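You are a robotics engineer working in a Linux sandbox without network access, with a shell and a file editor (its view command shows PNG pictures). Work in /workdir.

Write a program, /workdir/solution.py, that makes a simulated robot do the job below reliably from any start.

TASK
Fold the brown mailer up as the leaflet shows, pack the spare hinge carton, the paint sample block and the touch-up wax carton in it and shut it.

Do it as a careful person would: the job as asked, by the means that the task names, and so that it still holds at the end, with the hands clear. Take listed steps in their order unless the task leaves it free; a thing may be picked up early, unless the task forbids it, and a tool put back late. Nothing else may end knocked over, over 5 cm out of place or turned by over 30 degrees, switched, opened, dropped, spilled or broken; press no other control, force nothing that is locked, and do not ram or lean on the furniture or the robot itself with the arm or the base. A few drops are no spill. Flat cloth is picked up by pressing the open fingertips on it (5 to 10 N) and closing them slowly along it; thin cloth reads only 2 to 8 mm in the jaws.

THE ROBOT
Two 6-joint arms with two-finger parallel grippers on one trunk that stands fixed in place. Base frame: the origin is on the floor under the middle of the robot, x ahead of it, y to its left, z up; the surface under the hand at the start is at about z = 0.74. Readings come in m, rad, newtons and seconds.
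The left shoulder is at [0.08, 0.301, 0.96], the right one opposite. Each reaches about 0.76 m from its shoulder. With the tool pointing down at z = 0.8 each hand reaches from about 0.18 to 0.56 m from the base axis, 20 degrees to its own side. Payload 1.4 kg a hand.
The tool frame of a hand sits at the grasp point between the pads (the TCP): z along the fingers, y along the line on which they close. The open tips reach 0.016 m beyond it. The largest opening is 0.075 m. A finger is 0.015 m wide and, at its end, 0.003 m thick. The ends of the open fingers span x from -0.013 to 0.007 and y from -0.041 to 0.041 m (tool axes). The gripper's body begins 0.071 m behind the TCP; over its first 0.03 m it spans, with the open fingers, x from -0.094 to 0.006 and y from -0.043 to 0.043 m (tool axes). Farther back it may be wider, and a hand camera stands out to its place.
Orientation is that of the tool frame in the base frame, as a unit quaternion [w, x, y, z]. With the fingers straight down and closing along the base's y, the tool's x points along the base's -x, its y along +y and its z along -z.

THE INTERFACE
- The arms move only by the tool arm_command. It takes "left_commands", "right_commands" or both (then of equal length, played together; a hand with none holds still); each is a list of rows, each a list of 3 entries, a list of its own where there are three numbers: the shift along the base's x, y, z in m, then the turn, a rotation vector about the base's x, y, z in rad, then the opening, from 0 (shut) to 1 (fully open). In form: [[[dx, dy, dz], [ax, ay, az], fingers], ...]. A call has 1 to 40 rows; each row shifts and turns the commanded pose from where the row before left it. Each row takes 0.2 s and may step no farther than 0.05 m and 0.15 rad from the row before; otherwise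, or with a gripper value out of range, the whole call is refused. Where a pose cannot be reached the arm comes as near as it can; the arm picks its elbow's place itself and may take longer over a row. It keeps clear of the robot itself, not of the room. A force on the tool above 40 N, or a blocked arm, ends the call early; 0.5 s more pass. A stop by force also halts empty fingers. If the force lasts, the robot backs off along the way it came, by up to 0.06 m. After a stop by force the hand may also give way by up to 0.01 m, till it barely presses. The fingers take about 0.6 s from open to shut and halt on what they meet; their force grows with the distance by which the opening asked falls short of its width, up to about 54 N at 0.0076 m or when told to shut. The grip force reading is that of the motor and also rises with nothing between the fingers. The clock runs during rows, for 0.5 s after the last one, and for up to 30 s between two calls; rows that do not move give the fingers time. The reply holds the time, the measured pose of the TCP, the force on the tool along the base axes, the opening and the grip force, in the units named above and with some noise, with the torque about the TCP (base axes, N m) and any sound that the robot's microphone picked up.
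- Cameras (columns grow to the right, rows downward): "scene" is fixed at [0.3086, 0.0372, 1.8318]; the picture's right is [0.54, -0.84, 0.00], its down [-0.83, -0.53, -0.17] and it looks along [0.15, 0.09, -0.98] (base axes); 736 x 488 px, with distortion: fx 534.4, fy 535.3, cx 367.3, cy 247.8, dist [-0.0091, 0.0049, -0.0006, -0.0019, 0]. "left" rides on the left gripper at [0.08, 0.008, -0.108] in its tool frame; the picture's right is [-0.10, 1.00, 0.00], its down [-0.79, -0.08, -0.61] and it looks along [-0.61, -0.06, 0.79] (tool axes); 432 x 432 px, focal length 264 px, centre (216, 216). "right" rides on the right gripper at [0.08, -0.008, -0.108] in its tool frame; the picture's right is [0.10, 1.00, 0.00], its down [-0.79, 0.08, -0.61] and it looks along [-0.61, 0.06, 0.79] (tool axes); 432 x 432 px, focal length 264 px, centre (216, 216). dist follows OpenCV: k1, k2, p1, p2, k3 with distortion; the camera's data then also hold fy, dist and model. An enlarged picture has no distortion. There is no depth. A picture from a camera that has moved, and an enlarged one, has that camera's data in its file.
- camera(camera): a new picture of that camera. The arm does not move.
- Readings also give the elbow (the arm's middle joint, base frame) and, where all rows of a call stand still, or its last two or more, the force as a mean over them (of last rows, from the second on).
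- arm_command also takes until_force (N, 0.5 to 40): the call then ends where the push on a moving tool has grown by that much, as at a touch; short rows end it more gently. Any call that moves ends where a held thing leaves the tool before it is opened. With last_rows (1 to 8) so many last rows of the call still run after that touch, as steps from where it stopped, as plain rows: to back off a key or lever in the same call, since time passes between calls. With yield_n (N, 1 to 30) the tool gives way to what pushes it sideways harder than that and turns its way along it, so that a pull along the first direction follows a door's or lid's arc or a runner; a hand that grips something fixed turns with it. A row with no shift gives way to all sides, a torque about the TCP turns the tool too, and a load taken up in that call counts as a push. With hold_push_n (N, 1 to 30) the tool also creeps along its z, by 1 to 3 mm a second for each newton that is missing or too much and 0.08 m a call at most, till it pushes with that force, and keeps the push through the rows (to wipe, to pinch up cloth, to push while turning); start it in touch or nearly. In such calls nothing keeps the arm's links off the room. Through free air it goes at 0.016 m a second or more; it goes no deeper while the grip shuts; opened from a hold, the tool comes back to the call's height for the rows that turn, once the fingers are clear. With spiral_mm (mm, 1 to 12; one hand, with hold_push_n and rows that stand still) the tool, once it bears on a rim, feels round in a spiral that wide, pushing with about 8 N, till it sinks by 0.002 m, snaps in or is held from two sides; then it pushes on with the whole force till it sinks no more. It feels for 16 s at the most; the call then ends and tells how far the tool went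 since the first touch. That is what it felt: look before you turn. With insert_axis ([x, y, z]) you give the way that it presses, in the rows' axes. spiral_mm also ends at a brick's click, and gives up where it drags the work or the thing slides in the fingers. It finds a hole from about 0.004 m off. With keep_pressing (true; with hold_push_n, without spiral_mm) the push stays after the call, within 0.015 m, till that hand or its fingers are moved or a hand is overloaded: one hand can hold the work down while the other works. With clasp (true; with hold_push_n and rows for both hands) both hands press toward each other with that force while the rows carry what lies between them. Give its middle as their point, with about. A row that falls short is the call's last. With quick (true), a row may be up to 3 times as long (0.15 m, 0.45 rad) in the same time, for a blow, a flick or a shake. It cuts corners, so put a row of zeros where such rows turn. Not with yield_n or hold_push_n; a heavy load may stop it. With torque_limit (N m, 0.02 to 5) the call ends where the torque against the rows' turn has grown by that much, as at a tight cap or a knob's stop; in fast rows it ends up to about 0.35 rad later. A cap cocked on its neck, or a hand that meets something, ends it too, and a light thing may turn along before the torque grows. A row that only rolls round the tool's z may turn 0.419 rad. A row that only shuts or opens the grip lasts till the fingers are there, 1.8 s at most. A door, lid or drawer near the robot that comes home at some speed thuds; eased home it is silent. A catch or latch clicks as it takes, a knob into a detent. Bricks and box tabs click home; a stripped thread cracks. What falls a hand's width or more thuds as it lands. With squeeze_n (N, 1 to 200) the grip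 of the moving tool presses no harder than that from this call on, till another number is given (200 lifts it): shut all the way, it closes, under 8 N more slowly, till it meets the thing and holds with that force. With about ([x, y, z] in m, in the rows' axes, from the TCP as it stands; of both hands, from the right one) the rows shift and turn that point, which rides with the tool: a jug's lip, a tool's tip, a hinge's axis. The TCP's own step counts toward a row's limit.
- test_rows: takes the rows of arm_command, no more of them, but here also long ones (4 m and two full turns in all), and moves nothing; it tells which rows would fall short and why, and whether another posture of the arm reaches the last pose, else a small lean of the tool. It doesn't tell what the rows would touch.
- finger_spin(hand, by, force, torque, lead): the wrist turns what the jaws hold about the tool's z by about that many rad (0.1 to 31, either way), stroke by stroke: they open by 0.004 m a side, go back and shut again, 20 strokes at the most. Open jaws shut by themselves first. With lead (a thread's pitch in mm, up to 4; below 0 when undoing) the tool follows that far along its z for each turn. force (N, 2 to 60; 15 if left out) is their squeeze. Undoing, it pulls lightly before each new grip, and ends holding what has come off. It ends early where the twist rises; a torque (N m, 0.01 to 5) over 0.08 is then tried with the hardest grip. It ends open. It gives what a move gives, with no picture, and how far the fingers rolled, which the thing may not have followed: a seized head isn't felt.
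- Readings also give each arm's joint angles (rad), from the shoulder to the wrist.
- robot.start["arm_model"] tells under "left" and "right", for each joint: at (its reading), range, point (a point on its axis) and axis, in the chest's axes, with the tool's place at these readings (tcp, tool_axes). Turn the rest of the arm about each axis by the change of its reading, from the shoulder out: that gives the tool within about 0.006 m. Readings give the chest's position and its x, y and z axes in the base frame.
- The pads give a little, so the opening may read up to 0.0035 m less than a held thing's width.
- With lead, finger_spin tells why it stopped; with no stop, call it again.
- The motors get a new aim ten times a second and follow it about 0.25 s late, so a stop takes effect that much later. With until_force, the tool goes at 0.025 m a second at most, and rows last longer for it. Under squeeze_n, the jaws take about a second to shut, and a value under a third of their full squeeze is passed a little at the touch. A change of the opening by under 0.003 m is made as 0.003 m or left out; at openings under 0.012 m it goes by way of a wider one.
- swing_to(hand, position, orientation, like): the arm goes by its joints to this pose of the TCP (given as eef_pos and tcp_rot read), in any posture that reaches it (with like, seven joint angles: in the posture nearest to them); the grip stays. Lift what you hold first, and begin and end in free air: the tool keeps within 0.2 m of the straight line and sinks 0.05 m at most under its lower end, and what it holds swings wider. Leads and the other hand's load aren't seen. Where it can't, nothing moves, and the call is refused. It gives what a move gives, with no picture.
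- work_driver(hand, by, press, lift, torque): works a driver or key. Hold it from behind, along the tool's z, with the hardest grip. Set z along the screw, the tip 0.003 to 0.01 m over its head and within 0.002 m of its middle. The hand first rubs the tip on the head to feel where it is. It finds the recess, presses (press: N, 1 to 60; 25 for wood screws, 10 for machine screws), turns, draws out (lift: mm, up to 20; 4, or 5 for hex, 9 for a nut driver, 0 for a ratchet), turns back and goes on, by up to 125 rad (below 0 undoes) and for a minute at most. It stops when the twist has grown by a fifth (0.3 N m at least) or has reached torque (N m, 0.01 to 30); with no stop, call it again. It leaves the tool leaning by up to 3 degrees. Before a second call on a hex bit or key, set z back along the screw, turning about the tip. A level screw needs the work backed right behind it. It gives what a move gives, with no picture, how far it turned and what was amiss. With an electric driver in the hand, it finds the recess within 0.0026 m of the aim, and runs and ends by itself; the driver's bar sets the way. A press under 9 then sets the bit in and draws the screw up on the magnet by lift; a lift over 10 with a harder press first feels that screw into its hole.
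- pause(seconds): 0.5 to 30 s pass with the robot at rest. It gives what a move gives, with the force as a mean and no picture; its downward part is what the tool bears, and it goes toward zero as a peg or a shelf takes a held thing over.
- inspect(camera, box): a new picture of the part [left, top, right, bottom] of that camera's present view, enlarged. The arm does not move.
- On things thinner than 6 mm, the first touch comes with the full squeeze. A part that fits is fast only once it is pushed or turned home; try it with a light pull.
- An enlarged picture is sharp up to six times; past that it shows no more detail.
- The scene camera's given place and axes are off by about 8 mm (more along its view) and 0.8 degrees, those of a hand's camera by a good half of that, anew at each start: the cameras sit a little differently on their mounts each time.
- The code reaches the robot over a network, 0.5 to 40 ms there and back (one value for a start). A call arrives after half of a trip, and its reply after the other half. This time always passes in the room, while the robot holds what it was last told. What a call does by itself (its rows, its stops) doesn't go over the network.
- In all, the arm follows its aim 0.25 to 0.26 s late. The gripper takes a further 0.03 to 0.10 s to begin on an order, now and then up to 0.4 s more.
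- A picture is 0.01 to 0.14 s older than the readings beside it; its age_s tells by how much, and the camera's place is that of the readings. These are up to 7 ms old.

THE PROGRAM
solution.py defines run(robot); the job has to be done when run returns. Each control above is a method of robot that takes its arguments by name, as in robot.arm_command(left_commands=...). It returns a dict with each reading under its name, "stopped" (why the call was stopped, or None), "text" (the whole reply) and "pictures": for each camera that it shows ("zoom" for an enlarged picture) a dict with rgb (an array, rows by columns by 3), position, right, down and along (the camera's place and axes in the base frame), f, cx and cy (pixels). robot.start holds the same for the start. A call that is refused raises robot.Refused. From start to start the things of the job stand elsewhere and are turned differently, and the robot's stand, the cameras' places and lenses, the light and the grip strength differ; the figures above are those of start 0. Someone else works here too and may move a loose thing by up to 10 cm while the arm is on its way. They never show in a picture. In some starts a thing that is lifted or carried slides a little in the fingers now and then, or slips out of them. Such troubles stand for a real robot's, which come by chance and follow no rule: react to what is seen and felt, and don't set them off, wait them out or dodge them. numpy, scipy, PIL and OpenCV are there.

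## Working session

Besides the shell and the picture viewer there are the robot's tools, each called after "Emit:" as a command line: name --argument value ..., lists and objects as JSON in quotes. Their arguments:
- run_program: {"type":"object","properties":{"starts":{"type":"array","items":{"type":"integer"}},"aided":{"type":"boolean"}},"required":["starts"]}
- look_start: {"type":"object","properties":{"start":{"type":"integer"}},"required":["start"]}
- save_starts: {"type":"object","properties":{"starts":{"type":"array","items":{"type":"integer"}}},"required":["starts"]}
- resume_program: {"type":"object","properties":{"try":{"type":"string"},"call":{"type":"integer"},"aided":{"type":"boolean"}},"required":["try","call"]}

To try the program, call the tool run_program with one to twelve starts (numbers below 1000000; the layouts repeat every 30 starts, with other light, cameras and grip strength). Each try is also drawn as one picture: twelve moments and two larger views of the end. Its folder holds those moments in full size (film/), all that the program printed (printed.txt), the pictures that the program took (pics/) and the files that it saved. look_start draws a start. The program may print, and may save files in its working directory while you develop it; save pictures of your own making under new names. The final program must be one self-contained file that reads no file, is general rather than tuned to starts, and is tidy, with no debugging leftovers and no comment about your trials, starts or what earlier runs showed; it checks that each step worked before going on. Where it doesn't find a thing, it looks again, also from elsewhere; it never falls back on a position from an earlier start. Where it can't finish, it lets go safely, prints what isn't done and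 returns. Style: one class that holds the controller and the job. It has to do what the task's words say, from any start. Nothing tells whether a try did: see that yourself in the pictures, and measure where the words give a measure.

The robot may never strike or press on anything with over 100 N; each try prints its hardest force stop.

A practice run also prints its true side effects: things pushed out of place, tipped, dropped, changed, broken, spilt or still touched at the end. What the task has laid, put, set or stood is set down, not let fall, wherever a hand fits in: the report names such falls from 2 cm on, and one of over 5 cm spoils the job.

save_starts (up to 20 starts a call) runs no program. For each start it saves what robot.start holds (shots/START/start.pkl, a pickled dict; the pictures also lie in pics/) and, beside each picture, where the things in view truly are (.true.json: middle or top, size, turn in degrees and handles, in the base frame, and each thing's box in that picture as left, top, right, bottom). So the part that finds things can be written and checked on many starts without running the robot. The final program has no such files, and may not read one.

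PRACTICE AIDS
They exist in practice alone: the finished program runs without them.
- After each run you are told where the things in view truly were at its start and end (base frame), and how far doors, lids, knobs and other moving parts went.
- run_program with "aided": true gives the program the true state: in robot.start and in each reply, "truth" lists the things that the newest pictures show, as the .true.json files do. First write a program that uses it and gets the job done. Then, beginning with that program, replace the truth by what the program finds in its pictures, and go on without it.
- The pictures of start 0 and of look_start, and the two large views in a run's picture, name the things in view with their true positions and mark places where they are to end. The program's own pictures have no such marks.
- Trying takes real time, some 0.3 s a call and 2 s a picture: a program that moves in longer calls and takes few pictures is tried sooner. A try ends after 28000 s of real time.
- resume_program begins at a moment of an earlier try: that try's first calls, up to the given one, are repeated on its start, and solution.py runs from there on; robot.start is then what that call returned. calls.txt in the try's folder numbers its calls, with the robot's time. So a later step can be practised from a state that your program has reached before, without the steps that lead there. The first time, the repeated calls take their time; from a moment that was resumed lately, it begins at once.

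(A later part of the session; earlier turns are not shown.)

```bash
cd /workdir; ls; ls dev; wc dev/lib.py dev/prims.py dev/geo.py
```

```text
dev
pics
runs
shots
solution.py
start0
dry.py
e1.py
e2.py
e3.py
e4.py
e5.py
e6.py
e7.py
e8.py
e9.py
f1.py
f2.py
g1.py
g2.py
g3.py
g4.py
g5.py
g6.py
g7.py
g8.py
geo.py
h1.py
h10.py
h11.py
h12.py
h13.py
h14.py
h15.py
h2.py
h3.py
h4.py
h5.py
h6.py
h7.py
h8.py
h9.py
i1.py
i2.py
j1.py
j2.py
j3.py
j4.py
j5.py
k1.py
k2.py
k3.py
k4.py
k5.py
k6.py
k7.py
k8.py
k9.py
l1.py
lib.py
look.py
mk.sh
mont.py
opt.py
plot.py
prims.py
util.py
  183   738 10772 dev/lib.py
  798  2287 49527 dev/prims.py
   55   159  3549 dev/geo.py
 1036  3184 63848 total
```

```bash
cd /workdir; cat dev/lib.py; cat dev/l1.py; cat dev/k9.py
```

```text
import numpy as np, cv2, json, pickle, math
from scipy.spatial.transform import Rotation as Rot
np.set_printoptions(precision=4,suppress=True,linewidth=200)
def rv(v): return Rot.from_rotvec(v).as_matrix()
def lg(R): return Rot.from_matrix(R).as_rotvec()
def qm(q): return Rot.from_quat([q[1],q[2],q[3],q[0]]).as_matrix()
def unit(v):
    v=np.asarray(v,float); return v/np.linalg.norm(v)
def frame(z,x=None,y=None):
    z=unit(z)
    if x is not None:
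        x=unit(np.asarray(x,float)-z*(z@np.asarray(x,float))); y=np.cross(z,x)
    else:
        y=unit(np.asarray(y,float)-z*(z@np.asarray(y,float))); x=np.cross(y,z)
    return np.stack([x,y,z],1)
DOWN=frame([0,0,-1],x=[-1,0,0])
D=np.radians
class Halt(Exception): pass
class Arm:
    def __init__(s,m,chest=(0,0,0.96)):
        s.idx=[0,1,3,4,5,6]
        s.at=np.array(m['at'])[s.idx]; s.rng=np.array(m['range'])[s.idx]
        s.pt=np.array(m['point'])[s.idx]+chest; s.ax=np.array([unit(a) for a in np.array(m['axis'])[s.idx]])
        s.tcp=np.array(m['tcp'])+chest; s.R=Rot.from_matrix(np.array(m['tool_axes']).T).as_matrix()
    def fk(s,q):
        R=np.eye(3); t=np.zeros(3); P=[];A=[]
        for i in range(6):
            p=R@s.pt[i]+t; a=R@s.ax[i]; P.append(p);A.append(a)
            Q=cv2.Rodrigues(a*(q[i]-s.at[i]))[0]; R=Q@R; t=Q@(t-p)+p
        return R@s.tcp+t,R@s.R,np.array(P),np.array(A)
    def ik(s,p,R,q=None,n=60):
        q=np.array(s.at if q is None else q,float)
        for _ in range(n):
            p0,R0,P,A=s.fk(q); e=np.r_[p-p0,0.2*cv2.Rodrigues(R@R0.T)[0].ravel()]
            if np.linalg.norm(e)<1e-4: break
            J=np.r_[np.cross(A,p0-P).T,0.2*A.T]
            d=np.linalg.solve(J.T@J+1e-4*np.eye(6),J.T@e); d*=min(1,0.4/np.abs(d).max())
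            q=np.clip(q+d,s.rng[:,0],s.rng[:,1])
        return q,np.linalg.norm(e)
class Bot:
    def __init__(s,robot):
        s.robot=robot; s.r=robot.start; s.T={}; s.take(robot.start)
        s.cmd={h:s.pose(h) for h in('left','right')}
        s.g={h:min(1,s.r[h+'_gripper_width']/0.075) for h in('left','right')}
    def take(s,r):
        if 'left_eef_pos' in r: s.r=r
        s.seen=set()
        for t in r.get('truth') or []: s.T[t['name'].replace('brown mailer ','')]=t; s.seen.add(t['name'].replace('brown mailer ',''))
        return r
    def pose(s,h): return np.array(s.r[h+'_eef_pos']),qm(s.r[h+'_tcp_rot'])
    def force(s,h): return np.array(s.r.get(h+'_mean force',s.r[h+'_wrist_force']))
    def angles(s):
        ab=lambda n:''.join(w[0] for w in n.split()).upper()
        m=s.T.get('brown mailer',{})
        return ' '.join(f"{ab(n)}={t['now']:.{0 if t['now']>9 else 1}f}" for n,t in sorted(s.T.items()) if 'now' in t and n in s.seen and abs(t['now'])>0.25)+" @%d,%d,%d/%d"%(*(1000*np.array(m['centre'])).round(),m['yaw'])+(f" t{m['tilt']}" if m['tilt'] else '')
    def go(s,left=None,right=None,v=0.03,w=0.12,hold=0,log=None,**kw):
        """each path: list of (pos,R,grip), None keeps"""
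        paths={h:p if isinstance(p,list) else [p] for h,p in(('left',left),('right',right)) if p is not None}
        n=max(len(p) for p in paths.values()); rows={h:[] for h in paths}
        for i in range(n):
            seg={}
            for h,p in paths.items():
                a,b,g=p[i] if i<len(p) else (None,None,None)
                p0,R0=s.cmd[h]; a=p0 if a is None else np.array(a,float); b=R0 if b is None else b
                seg[h]=(a-p0,lg(b@R0.T),s.g[h] if g is None else g); s.cmd[h]=(a,b); s.g[h]=seg[h][2]
            k=max(1,max(math.ceil(max(np.linalg.norm(d)/v,np.linalg.norm(r)/w)-1e-6) for d,r,g in seg.values()))
            for h,(d,r,g) in seg.items(): rows[h]+=[[(np.round(d*(j+1)/k,4)-np.round(d*j/k,4)).tolist(),(np.round(r*(j+1)/k,4)-np.round(r*j/k,4)).tolist(),float(g)] for j in range(k)]
        for h in rows: rows[h]+=[[[0,0,0],[0,0,0],float(s.g[h])]]*hold
        N=len(next(iter(rows.values())))
        i=0; fix={}
        while i<N:
            part={h:[list(y) for y in x[i:i+40]] for h,x in rows.items()}
            m=3 if fix else 0
            for h,(d,a) in fix.items(): part[h]=([[np.round(d/3,4).tolist(),np.round(a/3,4).tolist(),part[h][0][2]]]*3+part[h])[:40]
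            k=len(next(iter(part.values())))-m; fix={}
            r=s.take(s.robot.arm_command(**{h+'_commands':x for h,x in part.items()},**kw))
            odd={k:x for k,x in r.items() if isinstance(x,str) and k not in('text','stopped')}
            if r['stopped'] and 'held thing' in r['stopped']:
                j=max(i,i-m+int(r['stopped'].split('row ')[1].split()[0])); print('(held-stop at',j,'of',N,')'); j=min(j,N-1)
                for h in rows:
                    p,R=s.cmd[h]
                    for d,a,g in rows[h][:j-1:-1] if j else rows[h][::-1]: p=p-d; R=rv(-np.array(a))@R
                    fix[h]=(p-s.pose(h)[0],lg(R@s.pose(h)[1].T))
                i=j; continue
            if odd: print('NOTE',odd)
            if r['stopped'] or any('reach' in k for k in odd):
                print('STOP',r['stopped'])
                if 'until_force' not in kw: raise Halt()
                for h in rows: s.cmd[h]=s.pose(h)
                break
            i+=k
        if log is not None:
            print(log,'t=%.1f'%r['time'],*[f"{h[0]}: p{s.pose(h)[0]} e{np.round(1000*(s.pose(h)[0]-s.cmd[h][0]),1)} a{np.round(np.degrees(lg(s.pose(h)[1]@s.cmd[h][1].T)),1)} F{s.force(h)} w{r[h+'_gripper_width']}" for h in rows],s.angles() if s.T else '')
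        return r
    def cam(s,c):
        return s.take(s.robot.camera(camera=c))['pictures'][c]
    def zoom(s,X,half=0.15,c='scene',pic=None):
        p=pic or s.__dict__.get('scene') or s.cam('scene')
        if c=='scene': s.scene=p
        d=np.array(X)-p['position']; z=d@p['along']; u=p['cx']+p['f']*(d@p['right'])/z; v=p['cy']+p['f']*(d@p['down'])/z; k=p['f']*half/z
        H,W=p['rgb'].shape[:2]
        return s.take(s.robot.inspect(camera=c,box=[int(max(0,u-k)),int(max(0,v-k)),int(min(W,u+k)),int(min(H,v+k))]))['pictures']['zoom']
KP=np.array([80,80,80,10,10,10.]); DB=np.array([0.006,0.02,0.016,0.013,0.011,0.010])
Z=np.array([0,0,1.]); TIP=0.016
def model(robot):
    if 'arm_model' in robot.start: return robot.start['arm_model']
    return pickle.load(open('/workdir/shots/0/start.pkl','rb'))['arm_model']
class W:
    """way point of the finger tips"""
    def __init__(s,p=None,R=None,g=None,F=(0,0,0),n=None): s.p,s.R,s.g,s.F,s.n=p,R,g,np.array(F,float),n
class Rob(Bot):
    def __init__(s,robot):
        super().__init__(robot); s.A={h:Arm(model(robot)[h]) for h in('left','right')}
        s.q={h:s.joints(h) for h in s.A}; s.fr={h:np.zeros(6) for h in s.A}
        s.goal={h:W(s.tip(h),s.pose(h)[1],s.g[h]) for h in s.A}; s.off={h:np.zeros(3) for h in s.A}
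        s.snaps={}; s.mem={}
    def restore(s,run):
        import glob
        ss=pickle.load(open(glob.glob('/workdir/runs/%03d_*/snaps.pkl'%run)[0],'rb'))
        t=s.robot.start['time']; key=max(k for k in ss if k<=t+0.02); print('resume at',t,key)
        s.snaps={k:v for k,v in ss.items() if k<=key}; T=s.T
        s.__dict__.update(ss[key]); s.T.update(T)
        s.goal={h:W(*w) for h,w in s.goal.items()}
    def snap(s):
        import copy
        return copy.deepcopy({'q':s.q,'fr':s.fr,'cmd':s.cmd,'g':s.g,'off':s.off,'T':s.T,'mem':s.mem,'goal':{h:(w.p,w.R,w.g,w.F) for h,w in s.goal.items()}})
    def joints(s,h): return np.array(s.r[h+'_joint angles'])[s.A[h].idx]
    def tip(s,h): p,R=s.pose(h); return p+TIP*R[:,2]
    def play(s,left=None,right=None,v=0.025,w=0.1,hold=0,log=None,**kw):
        paths={h:p if isinstance(p,list) else [p] for h,p in(('left',left),('right',right)) if p is not None}
        pts={h:[] for h in paths}
        for i in range(max(len(p) for p in paths.values())):
            seg={}; k=1
            for h,p in paths.items():
                a=s.goal[h]; b=p[i] if i<len(p) else a
                b=W(a.p if b.p is None else np.array(b.p,float),a.R if b.R is None else b.R,a.g if b.g is None else b.g,b.F,b.n if i<len(p) else None)
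                seg[h]=(a,b,lg(b.R@a.R.T)); s.goal[h]=b
                k=max(k,b.n or math.ceil(max(np.linalg.norm(b.p-a.p)/v,np.linalg.norm(seg[h][2])/w)-1e-6))
            for h,(a,b,r) in seg.items():
                for t in np.arange(1,k+1)/k: pts[h].append((a.p+t*(b.p-a.p),rv(t*r)@a.R,b.g,a.F+t*(b.F-a.F)))
        cm={}; qs={h:[] for h in pts}
        for h in pts:
            A=s.A[h]; cm[h]=[]; worst=0; tight=(9,0)
            for p,R,g,F in pts[h]:
                p=p+s.off[h]
                q,e=A.ik(p-TIP*R[:,2],R,s.q[h])
                if e>worst: worst=e; bad=(q,p,R[:,2])
                s.fr[h]=np.clip(s.fr[h]+(q-s.q[h])/0.002,-1,1); s.q[h]=q; qs[h].append((q,g))
                _,_,P,Ax=A.fk(q); pf=p+s.mem.get('at',{}).get(h,0)*R[:,2]; c=p+R@[0.088,0,-0.136]
                if max(c[0]-0.195,c[2]-0.9)<0 or p[0]<0.23: tight=min(tight,(-1,round(c[0],3)))
                qc=q+DB*s.fr[h]+(np.cross(Ax,pf-P)@F)/KP
                mg=np.minimum(qc-A.rng[:,0],A.rng[:,1]-qc); tight=min(tight,(round(mg.min(),2),int(mg.argmin())))
                qc=np.clip(qc,A.rng[:,0]+0.003,A.rng[:,1]-0.003)
                cm[h].append(A.fk(qc)[:2]+(g,))
            if tight[0]<0.06: print('IKtight',log,h,*tight)
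            if worst>0.003: print('IK',log,h,round(worst,3),*bad); raise Halt()
        if hasattr(s,'check'): s.check(s,qs,log)
        r=s.go(**cm,v=0.049,w=0.149,hold=hold,**kw)
        s.snaps[r['time']]=s.snap(); pickle.dump(s.snaps,open('snaps.pkl','wb'))
        if log is not None: log='%s[%.1f]'%(log,r['time'])
        if log is not None:
            print(log,*[f"{h[0]}: e{np.round(1000*(s.tip(h)-s.goal[h].p-s.off[h])).astype(int)} F{s.force(h).round().astype(int)}"+(f" w{r[h+'_gripper_width']*1000:.1f}" if s.g[h]<0.3 and r[h+'_gripper_width']>0.001 else '') for h in pts],s.angles() if s.T else '')
        return r

def run(robot):
    try: main(robot)
    except Halt: print('halted')

def boxframe(b):
    m=b.T['brown mailer']; a=D(m['yaw']); U=np.array([np.cos(a),np.sin(a),0]); V=np.array([-np.sin(a),np.cos(a),0]); C=np.array(m['centre'][:2]+[0.74])
    return U,V,(lambda u,v,z: C+u*U+v*V+z*Z)
def lean(d,a,x):
    return frame(-Z*np.cos(D(a))-unit(d)*np.sin(D(a)),x=x)
def shift_item(b,h,name,to):
    t=b.T[name]; a=D(t['yaw']); x=np.array([np.cos(a),np.sin(a),0]); base=np.array([0.06,0.3 if h=='left' else -0.3,0])
    c=np.array(t['centre'][:2]+[0.745])
    if x@(base-c)<0: x=-x
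    R=frame(-Z,x=x); to=np.array([*to,0.745])
    b.play(**{h:[W(c+0.05*Z,R,1)]}); b.play(**{h:[W(c),W(g=0,n=6)]},v=0.01,squeeze_n=8,log='grip')
    b.play(**{h:[W(c+0.012*Z),W(to+0.012*Z),W(to),W(g=1,n=4),W(to+0.08*Z)]},v=0.015,log='put')

def expect(b,skip='',**ang):
    b.mem['skip']=skip; b.mem.setdefault('ang',{}).update(ang)
def main(robot):
    b=Rob(robot); b.restore(106); U,V,P=boxframe(b); L,R='left','right'
    shut(b,R)
    away(b,R); away(b,L); b.take(robot.pause(seconds=20))
    b.cam('scene'); b.zoom(P(0,0,0.03),0.25); print(b.angles())
def main(robot):
    b=Rob(robot); b.restore(95); U,V,P=boxframe(b); L,R='left','right'
    hold_front(b,R); wing(b,L); leave_front(b,R); home(b,R); home(b,L)
    hold_front(b,L); wing(b,R); flap(b,R); leave_front(b,L); away(b,L)
    b.cam('scene'); print(b.angles()); shut(b,R)
    away(b,R); away(b,L); b.take(robot.pause(seconds=20))
    b.cam('scene'); b.zoom(P(0,0,0.03),0.25); print(b.angles())
```

```bash
cd /workdir; cat > dev/show.py <<'E'
import sys,ast
src=open('/workdir/dev/prims.py').read(); t=ast.parse(src); d={}
for n in t.body:
    if isinstance(n,ast.FunctionDef): d[n.name]=ast.get_source_segment(src,n)
if len(sys.argv)==1: print(' '.join(f'{k}:{len(v)}' for k,v in d.items()))
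for a in sys.argv[1:]: print(d[a])
E
python3 dev/show.py; python3 dev/show.py att track track2 hold_front leave_front wing flap shut home away swing; cat dev/geo.py
```

```text
other:54 natural:115 slant:141 press:157 rise:110 polar:73 edge_lift:963 arc:396 sweep:121 unfold:233 under:240 away:163 swing:413 carry:541 hold_in:314 ear:1302 att:162 side_under:603 side_roll:1108 wall_up:608 roll:901 roll2:1045 trim:99 prebend:375 hold_ears:214 roll3:1203 hold_ear:329 roll4:1355 back_up:526 hold_front:310 leave_in:129 fake:111 square:354 lid_back:442 snd:165 press_ears:448 clamp_ears:741 ang:437 roll5:1552 support:89 corner:136 home:134 compliance:120 track:703 lock:1196 roll6:828 drop:415 flank:491 pack:960 spread:315 leave_front:95 flap:1127 wing:1463 block:335 shut:1545 track2:608
def att(d,a,back):
    """lean toward d by a, then tip the hand toward the robot by back"""
    x=natural(None,d)
    return rv(np.cross(Z,x)*D(back))@lean(d,a,x)
def track(b,h,ws,fmax=6,S=np.eye(3),Fi=None,gain=0.7,v=0.01,show=None,**kw):
    """follows ws, one call each, learning the load"""
    Fi=np.zeros(3) if Fi is None else Fi; S=np.array(S).T
    for w in ws:
        F=w.F+Fi; n=np.linalg.norm(F[:2])
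        F[:2]*=min(1,fmax/max(n,1e-6)); F[2]=w.F[2]+np.clip(Fi[2],-4,5); Fi=F-w.F
        snd(b.play(**{h:W(w.p,w.R,w.g,F,w.n)},v=v,**kw))
        e=b.goal[h].p-b.tip(h)
        if np.linalg.norm(S.T@e)>0.02: print('blocked',e,b.angles()); raise Halt()
        if show: print('  ',np.round(-1000*e).astype(int),F.round(1),*['%.0f'%b.T.get(k,{'now':0})['now'] for k in show])
        Fi=Fi+gain*S@np.linalg.solve(S.T@compliance(b,h)@S,S.T@e)
    return Fi
def track2(b,paths,Fi,fmax=6,gain=0.5,show=None):
    for ws in zip(*paths.values()):
        c={}
        for h,w in zip(paths,ws):
            F=w.F+Fi[h]; F[:2]*=min(1,fmax/max(np.linalg.norm(F[:2]),1e-6)); F[2]=w.F[2]+np.clip(Fi[h][2],-4,5); Fi[h]=F-w.F; c[h]=W(w.p,w.R,w.g,F,w.n)
        snd(b.play(**c,v=0.01))
        for h in c:
            e=b.goal[h].p-b.tip(h); Fi[h]=Fi[h]+gain*np.linalg.solve(compliance(b,h),e)
            print('  ',h[0],np.round(-1000*e).astype(int),c[h].F.round(1),end='')
        print(*[' %.0f'%b.T.get(k,{'now':0})['now'] for k in show],b.T['brown mailer']['centre'][:2])
def hold_front(b,h,f=12,u=0.062):
    U,V,P=boxframe(b); s=-1 if h=='left' else 1; d=s*U
    R=rv(U*D(4))@lean(d,48,d); p=P(s*0.052,-0.0625,0.045)
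    swing(b,h,p+0.06*Z,R,0.6)
    Fi=track(b,h,[W(p+0.035*Z)],v=0.02)
    b.play(**{h:[W(p,F=Fi),W(g=0,F=Fi,n=6),W(F=Fi-f*Z,n=3)]},v=0.015,squeeze_n=35,log='hold')
def leave_front(b,h):
    p=b.goal[h].p; b.play(**{h:[W(n=3),W(g=0.5,n=4),W(p+0.06*Z)]},v=0.02)
def wing(b,h,z=0.13,rad=0.046):
    U,V,P=boxframe(b); s=-1 if h=='left' else 1; d=s*U; La=b.T['lid']['now']; I=np.interp
    H=P(s*0.092,0.0625,0.0663); R=lean(d,55,-d); name='LR'[s>0]+'LW'; show=[h+' lid wing','lid']
    def G(a,g,out=0):
        Ra=rv(-s*Z*D(a)); R1=Ra@lean(d,45,d); return W(H+rv(U*D(La))@(0.078*Z+Ra@(0.028*d))-out*R1[:,2],R1,g)
    def Q(a,T,gap=0):
        c,k=np.cos(D(a)),np.sin(D(a)); r=c*d-k*V; t=-c*V-k*d; l=I(a,[45,80,140],[La,La+1,La-5])
        w=0.06 if a<90 else 0.014+rad*k
        return W(H+rv(U*D(l))@((z-0.0663)*Z+rad*r)-(0.004+gap)*t+V*(w/2+0.0015),R,w/0.075,F=T*t)
    expect(b,name); w=G(0,0.6,0.06)
    swing(b,h,w.p+0.04*d-0.05*V,w.R,0.6); b.play(**{h:[w,G(0,0.6)]},v=0.02,hold=1,log='at')
    b.play(**{h:[W(g=0,n=6)]},squeeze_n=30,log='pinch')
    track(b,h,[G(a,0) for a in(20,40,60,75,90,100)],fmax=4,gain=0.5,show=show)
    b.play(**{h:[G(75,0),G(48,0),G(48,0.5),W(n=2),G(48,0.5,0.06)]},v=0.02,log='twisted')
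    p=b.goal[h].p; b.play(**{h:W(p+0.05*d)}); w=Q(50,0,0.025); swing(b,h,w.p+0.08*d,w.R,w.g); Fi=track(b,h,[w,w],v=0.03)
    track(b,h,[Q(a,4*min(1,(a-50)/50)) for a in range(50,151,10)],Fi=Fi,fmax=6,gain=0.6,show=show)
    b.play(**{h:[W(H+rv(U*D(La))@((z-0.0663)*Z-0.037*d-0.003*V),g=0,n=5)]},squeeze_n=15,hold=2,log='pinch')
    b.play(**{h:[Q(a,0) for a in(150,120,90,75)]},v=0.015,log='back'); p=b.goal[h].p
    b.play(**{h:[W(p+0.09*d),W(p+0.12*d-0.1*V)]},v=0.03,log='off'); expect(b,'',**{name:90})
def flap(b,h,top=82,back=58,rad=0.036):
    U,V,P=boxframe(b); s=-1 if h=='left' else 1; d=s*U; La=b.T['lid']['now']; I=np.interp
    H=P(s*0.03,0.0625,0.0663); R0=lean(d,27,d)
    def Q(a,l,g=None,out=0,T=0,ah=None):
        Ra=rv(U*D(a)); Rl=rv(U*D(l)); R=rv(U*D(a if ah is None else ah))@R0
        return W(H+Rl@(0.12*Z)+Ra@(rad*Z)-out*R[:,2],R,g,F=T*Rl@V)
    expect(b,'TF'); w=Q(La,La,0.9,ah=28)
    swing(b,h,w.p-0.06*V+0.05*Z,w.R,0.9); Fi=track(b,h,[W(w.p+0.05*Z-0.01*V),W(w.p+0.04*Z)],v=0.02); b.play(**{h:W(w.p,F=Fi)},v=0.02,hold=1,log='at')
    b.play(**{h:[W(g=0,n=6)]},squeeze_n=30,log='pinch'); expect(b,'TF L RLW LLW')
    track(b,h,[Q(25+k*(top-25),La+k*(-back-La),T=4.5*min(1,4*k)) for k in np.linspace(0,1,11)[1:]],fmax=7,gain=0.5,show=['tuck flap','lid',h+' lid wing']); b.cam(h)
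    b.take(b.robot.pause(seconds=10)); print(b.angles())
    b.play(**{h:[Q(75,-40,T=3),Q(62,-20,T=1)]},w=0.1,v=0.015)
    b.play(**{h:[Q(70,-8,ah=58)]},w=0.1,v=0.015,hold=2,squeeze_n=10,log='up')
    w=Q(74,-8,0.5,ah=58)
    b.play(**{h:[W(w.p,g=0.5,n=3),W(w.p-0.06*w.R[:,2])]},w=0.1,hold=1,log='off'); expect(b,'',TF=80,L=-10)
def shut(b,o,r=0.04):
    U,V,P=boxframe(b); h=other(o); s=-1 if h=='left' else 1; d=s*U; I=np.interp
    H=P(0,0.0625,0.0663); show=['lid','tuck flap']; La=b.T['lid']['now']
    def Q(L,f,T,gap=0):
        e,t=polar(-V,90-L); e2,t2=polar(-V,90-L-f); R=att(d,25,I(L+f,[130,170],[28,38]))
        return W(H+0.025*d+0.12*e+r*e2+(0.0015+gap)*t2-corner(R,-t2),R,0,F=-T*t2)
    def A(L,T,gap=0):
        e,t=polar(-V,90-L); R=att(-d,I(L,[0,50],[50,32]),0)
        return W(H-I(L,[0,50],[0.055,0.035])*d+0.092*e+(0.0015+gap)*t-corner(R,-t),R,0,F=-T*t-0.5*T*e*(L<60))
    expect(b,'TF L RLW LLW'); w=A(La,0,0.03)
    swing(b,o,w.p-0.13*d-0.06*V+0.03*Z,w.R,0); b.play(**{o:[W(w.p-0.09*d+0.01*Z),w]})
    Fi={o:track(b,o,[A(L,1.5*min(1,(L-La)/25)) for L in np.linspace(La,12,5)],fmax=4,gain=0.5,show=show)}
    leave_front(b,h); home(b,h)
    Fi[o]=track(b,o,[A(L,2.2) for L in(22,32,42,50)],Fi=Fi[o],fmax=4,gain=0.5,show=show)
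    w=Q(50,86,0,0.02); swing(b,h,w.p+0.05*Z+0.03*d,w.R,0); Fi[h]=track(b,h,[w,w]); b.cam(h)
    path=[(50,90,0.5),(50,101,1.5),(51,110,2.5),(54,116,3),(58,117,3),(62,117,3),(66,115,3),(70,111,3)]
    track2(b,{h:[Q(*p) for p in path],o:[A(p[0],2.2) for p in path]},Fi,show=show); b.cam(h); b.cam(o); print(b.angles())
    p=b.goal[h].p
    b.play(**{h:[W(p-0.004*V,n=4),W(p-0.012*V+0.06*Z+0.04*d)]},v=0.01,hold=3,log='off')
    for L,f in((76,4),(82,6),(88,8),(90,12),(90,20)):
        snd(b.play(**{o:A(L,f)},v=0.008,hold=2,log='press'))
    b.cam(h)
    b.play(**{o:[W(n=4),A(90,0,0.06)]},v=0.01,hold=3,log='off'); b.cam(h)
def home(b,h):
    U,V,P=boxframe(b); s=-1 if h=='left' else 1
    b.play(**{h:[W(P(s*0.2,-0.07,0.14),att(s*U,10,10))]},v=0.04,w=0.14)
def away(b,h,y=0.33):
    s=1 if h=='left' else -1
    p=b.goal[h].p
    b.play(**{h:[W(n=2),W([p[0],p[1],max(p[2],0.86)]),W([0.36,s*y,0.90],DOWN)]},v=0.04,w=0.14)
def swing(b,h,p,R,g=None):
    A=b.A[h]; q0=b.q[h]
    sols=[A.ik(np.array(p)-TIP*R[:,2],R,np.r_[q0[:5],r]) for r in(q0[5],1.5,-1.5)]
    q,e=min(sols,key=lambda x:round(x[1],3))
    if e>0.003: print('IKswing',h,e,q,p); raise Halt()
    n=int(np.abs(q-q0).max()/0.3)+1; ws=[]
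    for k in np.arange(1,n+1)/n:
        a,Rk=A.fk(q0+k*(q-q0))[:2]; ws.append(W(a+TIP*Rk[:,2],Rk,g))
    b.play(**{h:ws},v=0.04,w=0.14)
"""card panels and hand shapes for offline clearance checks"""
import numpy as np
from scipy.spatial.transform import Rotation as Rot
from scipy.spatial import cKDTree
def _p(name,parent,hinge,out,pts): return name,(parent,np.array(hinge)/1e3,np.array(out,float),np.array(pts)/1e3)
PAN=dict([_p('B',None,(0,0),(0,1),[(-103,-61.5),(103,-61.5),(103,61.5),(-103,61.5)]),
 _p('FW','B',(0,-61.5),(0,-1),[(-100,-61.5),(100,-61.5),(100,-126),(-100,-126)]),
 _p('BW','B',(0,61.5),(0,1),[(-100,61.5),(100,61.5),(100,126.3),(-100,126.3)]),
 _p('L','BW',(0,126.3),(0,1),[(-92,126.3),(92,126.3),(92,246.1),(-92,246.1)]),
 _p('TF','L',(0,246.1),(0,1),[(-87,246.1),(87,246.1),(87,285),(82,298),(69,303),(-69,303),(-82,298),(-87,285)])])
for n,s in(('L',-1),('R',1)):
    m=lambda pts,t=1:[(s*a,t*b) for a,b in pts]
    ear=[(100,124.5),(132,122.5),(157,109),(157,68),(154,64.8),(100,64.5)]
    PAN.update([_p(n+'FE','FW',(s*100,0),(s,0),m(ear,-1)),_p(n+'BE','BW',(s*100,0),(s,0),m(ear)),
     _p(n+'LW','L',(s*92,0),(s,0),m([(92,238),(147,219),(147,178),(136,158),(122,142),(107,131),(92,128)])),
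     _p(n+'OW','B',(s*103.2,0),(s,0),m([(103.2,-62.8),(168.2,-62.8),(168.2,62.8),(103.2,62.8)])),
     _p(n+'WT',n+'OW',(s*168.2,0),(s,0),m([(168.2,-59.5),(175.2,-59.5),(175.2,59.5),(168.2,59.5)])),
     _p(n+'IW',n+'WT',(s*175.2,0),(s,0),m([(175.2,-59.5),(237.7,-56.5),(237.7,56.5),(175.2,59.5)]))])
def frames(ang):
    F={}
    for n,(par,h,o,pts) in PAN.items():
        if par is None: F[n]=(np.eye(3),np.array([0,0,0.0015])); continue
        R0,t0=F[par]; ax=np.cross([*o,0],[0,0,1]); Q=Rot.from_rotvec(ax*np.radians(ang.get(n,0))).as_matrix(); h=np.array([*h,0])
        F[n]=(R0@Q,t0+R0@(h-Q@h))
    return F
def dist(n,F,X):
    R,t=F[n]; Y=(X-t)@R; P=PAN[n][3]; a=P; b=np.roll(P,-1,0); e=b-a
    d=Y[:,None,:2]-a; k=np.clip((d*e).sum(-1)/(e*e).sum(-1),0,1); de=np.linalg.norm(d-k[...,None]*e,axis=-1).min(1)
    cr=e[:,0]*d[...,1]-e[:,1]*d[...,0]; ins=(cr>=0).all(1)|(cr<=0).all(1)
    return np.hypot(np.where(ins,0,de),Y[:,2])-0.0015
def cyl(a,b,r,st=0.007):
    a,b=np.array(a,float),np.array(b,float); L=np.linalg.norm(b-a); z=(b-a)/L; x=np.cross(z,[0.3,0.5,0.8]); x/=np.linalg.norm(x); y=np.cross(z,x)
    th=np.linspace(0,2*np.pi,max(4,int(2*np.pi*r/st)),endpoint=False)
    return (a+np.linspace(0,L,int(L/st)+2)[:,None,None]*z+r*(np.cos(th)[:,None]*x+np.sin(th)[:,None]*y)).reshape(-1,3)
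def hand(w):
    H={'tip':[],'fing':[],'plate':[]}
    for t in np.arange(0,0.0871,0.003):
        x0=max(-0.094,-0.007-max(0,t-0.005)*1.05); th=min(0.024,0.003+0.268*t)
        for sg in(-1,1):
            for x,k in((0.006,'fing'),(x0,'plate'),((x0+0.006)/2,'fing')):
                for y in(w/2,w/2+th): H['tip' if t<0.01 else k].append((x,sg*y,0.016-t))
    Y=max(0.045,w/2+0.024)
    g=np.array([(x,y,z) for x in np.linspace(-0.094,0.006,15) for y in np.linspace(-Y,Y,15) for z in np.linspace(-0.101,-0.071,5)])
    H['body']=g[(np.abs(g[:,0]+0.044)>0.049)|(np.abs(g[:,1])>Y-1e-6)|(g[:,2]>-0.072)]
    H['motor']=cyl((-0.044,0,-0.1),(-0.044,0,-0.2),0.029)
    H['cam']=np.r_[cyl((0.074,0,-0.12),(0.102,0,-0.12),0.016),cyl((-0.015,0,-0.12),(0.074,0,-0.12),0.005)]
    return {k:np.array(v) for k,v in H.items()}
_H={}
def cloud(A,q,g):
    p,R,P,Ax=A.fk(q); w=round(g*0.075,3)
    if w not in _H: _H[w]=hand(w)
    C={k:p+v@R.T for k,v in _H[w].items()}
    C['wrist']=np.r_[cyl(P[4],P[4]+0.053*Ax[4],0.03),cyl(P[3]-0.035*Ax[3],P[3]+0.035*Ax[3],0.031),cyl(P[4]+0.02*Ax[4],P[3],0.025)]
    C['arm']=cyl(P[3],P[3]+0.6*(P[2]-P[3]),0.028,0.012)
    return C
```

```bash
cd /workdir; cat dev/dry.py; python3 dev/show.py other natural polar corner compliance snd ang; cat dev/mk.sh
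```

```text
"""dry.py [start] [time]: runs solution.py on a fake robot (kinematics and clearance only)"""
import sys,pickle,json,numpy as np,os,io,contextlib
sys.path.insert(0,'/workdir'); sys.path.insert(0,'/workdir/dev'); os.makedirs('/tmp/dry',exist_ok=True); os.chdir('/tmp/dry')
import solution as S, geo
from scipy.spatial import cKDTree
from scipy.spatial.transform import Rotation as Rot
st=int(sys.argv[1]) if len(sys.argv)>1 else 16
class Fake:
    Refused=RuntimeError
    def __init__(s):
        s.start=pickle.load(open(f'/workdir/shots/{st}/start.pkl','rb'))
        s.start['truth']=json.load(open(f'/workdir/shots/{st}/pics/000_scene.true.json'))['things']
        s.start['time']=float(sys.argv[2]) if len(sys.argv)>2 else 0
        s.r=dict(s.start); s.r.pop('truth')
        if s.start['time']: s.start['truth']=[]
    def arm_command(s,**kw):
        s.r=dict(s.r)
        for h in('left','right'):
            rows=kw.get(h+'_commands')
            if not rows: continue
            n=len(rows)
            b=S.BOT; g=b.goal[h]
            s.r[h+'_eef_pos']=list(g.p-0.016*g.R[:,2]); q=Rot.from_matrix(g.R).as_quat(); s.r[h+'_tcp_rot']=[q[3],*q[:3]]
        s.r['time']+=0.2*n+0.5
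        return s.r
    def camera(s,camera): return dict(s.r,pictures={camera:s.start['pictures'][camera]})
    def inspect(s,camera,box): return dict(s.r,pictures={'zoom':s.start['pictures'][camera]})
    def pause(s,seconds): return s.r
o=S.Rob.__init__
def init(s,r): o(s,r); S.BOT=s; s.check=check
def check(b,qs,log):
    ab=lambda n:''.join(w[0] for w in n.split()).upper()
    ang={ab(n):t['now'] for n,t in b.T.items() if 'now' in t}; ang.update(b.mem.get('ang',{}))
    F=geo.frames(ang); U,V,P=S.boxframe(b); B=np.stack([U,V,S.Z],1); hit={}
    skip=b.mem.get('skip','').split()
    n=len(next(iter(qs.values())))
    for i in range(n):
        C={h:geo.cloud(b.A[h],*(qs[h][i] if h in qs else (b.q[h],b.g[h]))) for h in b.A}
        for h in qs:
            for k,X in C[h].items():
                Y=(X-P(0,0,0))@B
                if k!='tip' and Y[:,2].min()<0.004: hit[h[0],k,'table']=min(hit.get((h[0],k,'table'),(9,)),(Y[:,2].min(),i))
                for pn in geo.PAN:
                    if pn in skip or (k=='tip' and pn=='B'): continue
                    d=geo.dist(pn,F,Y).min()
                    if d<0.007: hit[h[0],k,pn]=min(hit.get((h[0],k,pn),(9,)),(max(d,0),i))
        d=cKDTree(np.concatenate(list(C['left'].values()))).query(np.concatenate(list(C['right'].values())),distance_upper_bound=0.03)[0].min()
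        if d<0.03: hit['l','r','']=min(hit.get(('l','r',''),(9,)),(d,i))
    if hit: print('IK~',log or sys._getframe(2).f_code.co_name+':%d'%sys._getframe(2).f_lineno,' '.join(f'{h}.{k}/{p}={d*1000:.0f}@{i+1}' for (h,k,p),(d,i) in hit.items()),'of',n)
S.Rob.__init__=init
buf=io.StringIO()
with contextlib.redirect_stdout(buf): S.run(Fake())
L=buf.getvalue().splitlines(); print(len(L),'lines;',*[l for l in L if l.startswith(('IK','halt'))],'| last: '+str([l[:12] for l in L[-2:]]),sep='\n')
def other(h): return 'left' if h=='right' else 'right'
def natural(h,d):
    """tool x square to d, on the robot's side"""
    x=np.cross(Z,d); return x if x[0]<0 else -x
def polar(d,a):
    c,s=np.cos(D(a)),np.sin(D(a)); return c*d+s*Z,c*Z-s*d
def corner(R,t):
    C=np.array([R@[x,y,0] for x in(-0.007,0.006) for y in(-0.003,0.003)]); w=np.exp((C@t)/0.001)
    return w@C/w.sum()
def compliance(b,h):
    q=b.q[h]; p,R,P,Ax=b.A[h].fk(q); J=np.cross(Ax,p+TIP*R[:,2]-P).T
    return J@np.diag(1/KP)@J.T
def snd(r):
    x=[l for l in r['text'].splitlines() if 'sound' in l or 'click' in l or 'hear' in l]
    if x: print(x,[k for k in r if 'sound' in k or 'hear' in k])
def ang(b,s,h='right'): print(s,'[%.1f]'%b.r['time'],*['%s=%.1f'%(k,b.T.get(n,{'now':0})['now'])+('' if n in b.seen else '?') for k,n in(('O',h+' outer wall'),('T',h+' wall top'),('I',h+' inner wall'),('FW','front wall'),('BW','back wall'),('FE',h+' front ear'),('BE',h+' back ear'))],'t',b.T['brown mailer']['tilt'],b.force(h).round().astype(int),'w%.1f'%(1000*b.r[h+'_gripper_width']),np.round(1000*(b.tip(h)-b.goal[h].p)).astype(int))
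#!/bin/sh
cat /workdir/dev/lib.py "$@" > /workdir/solution.py
```

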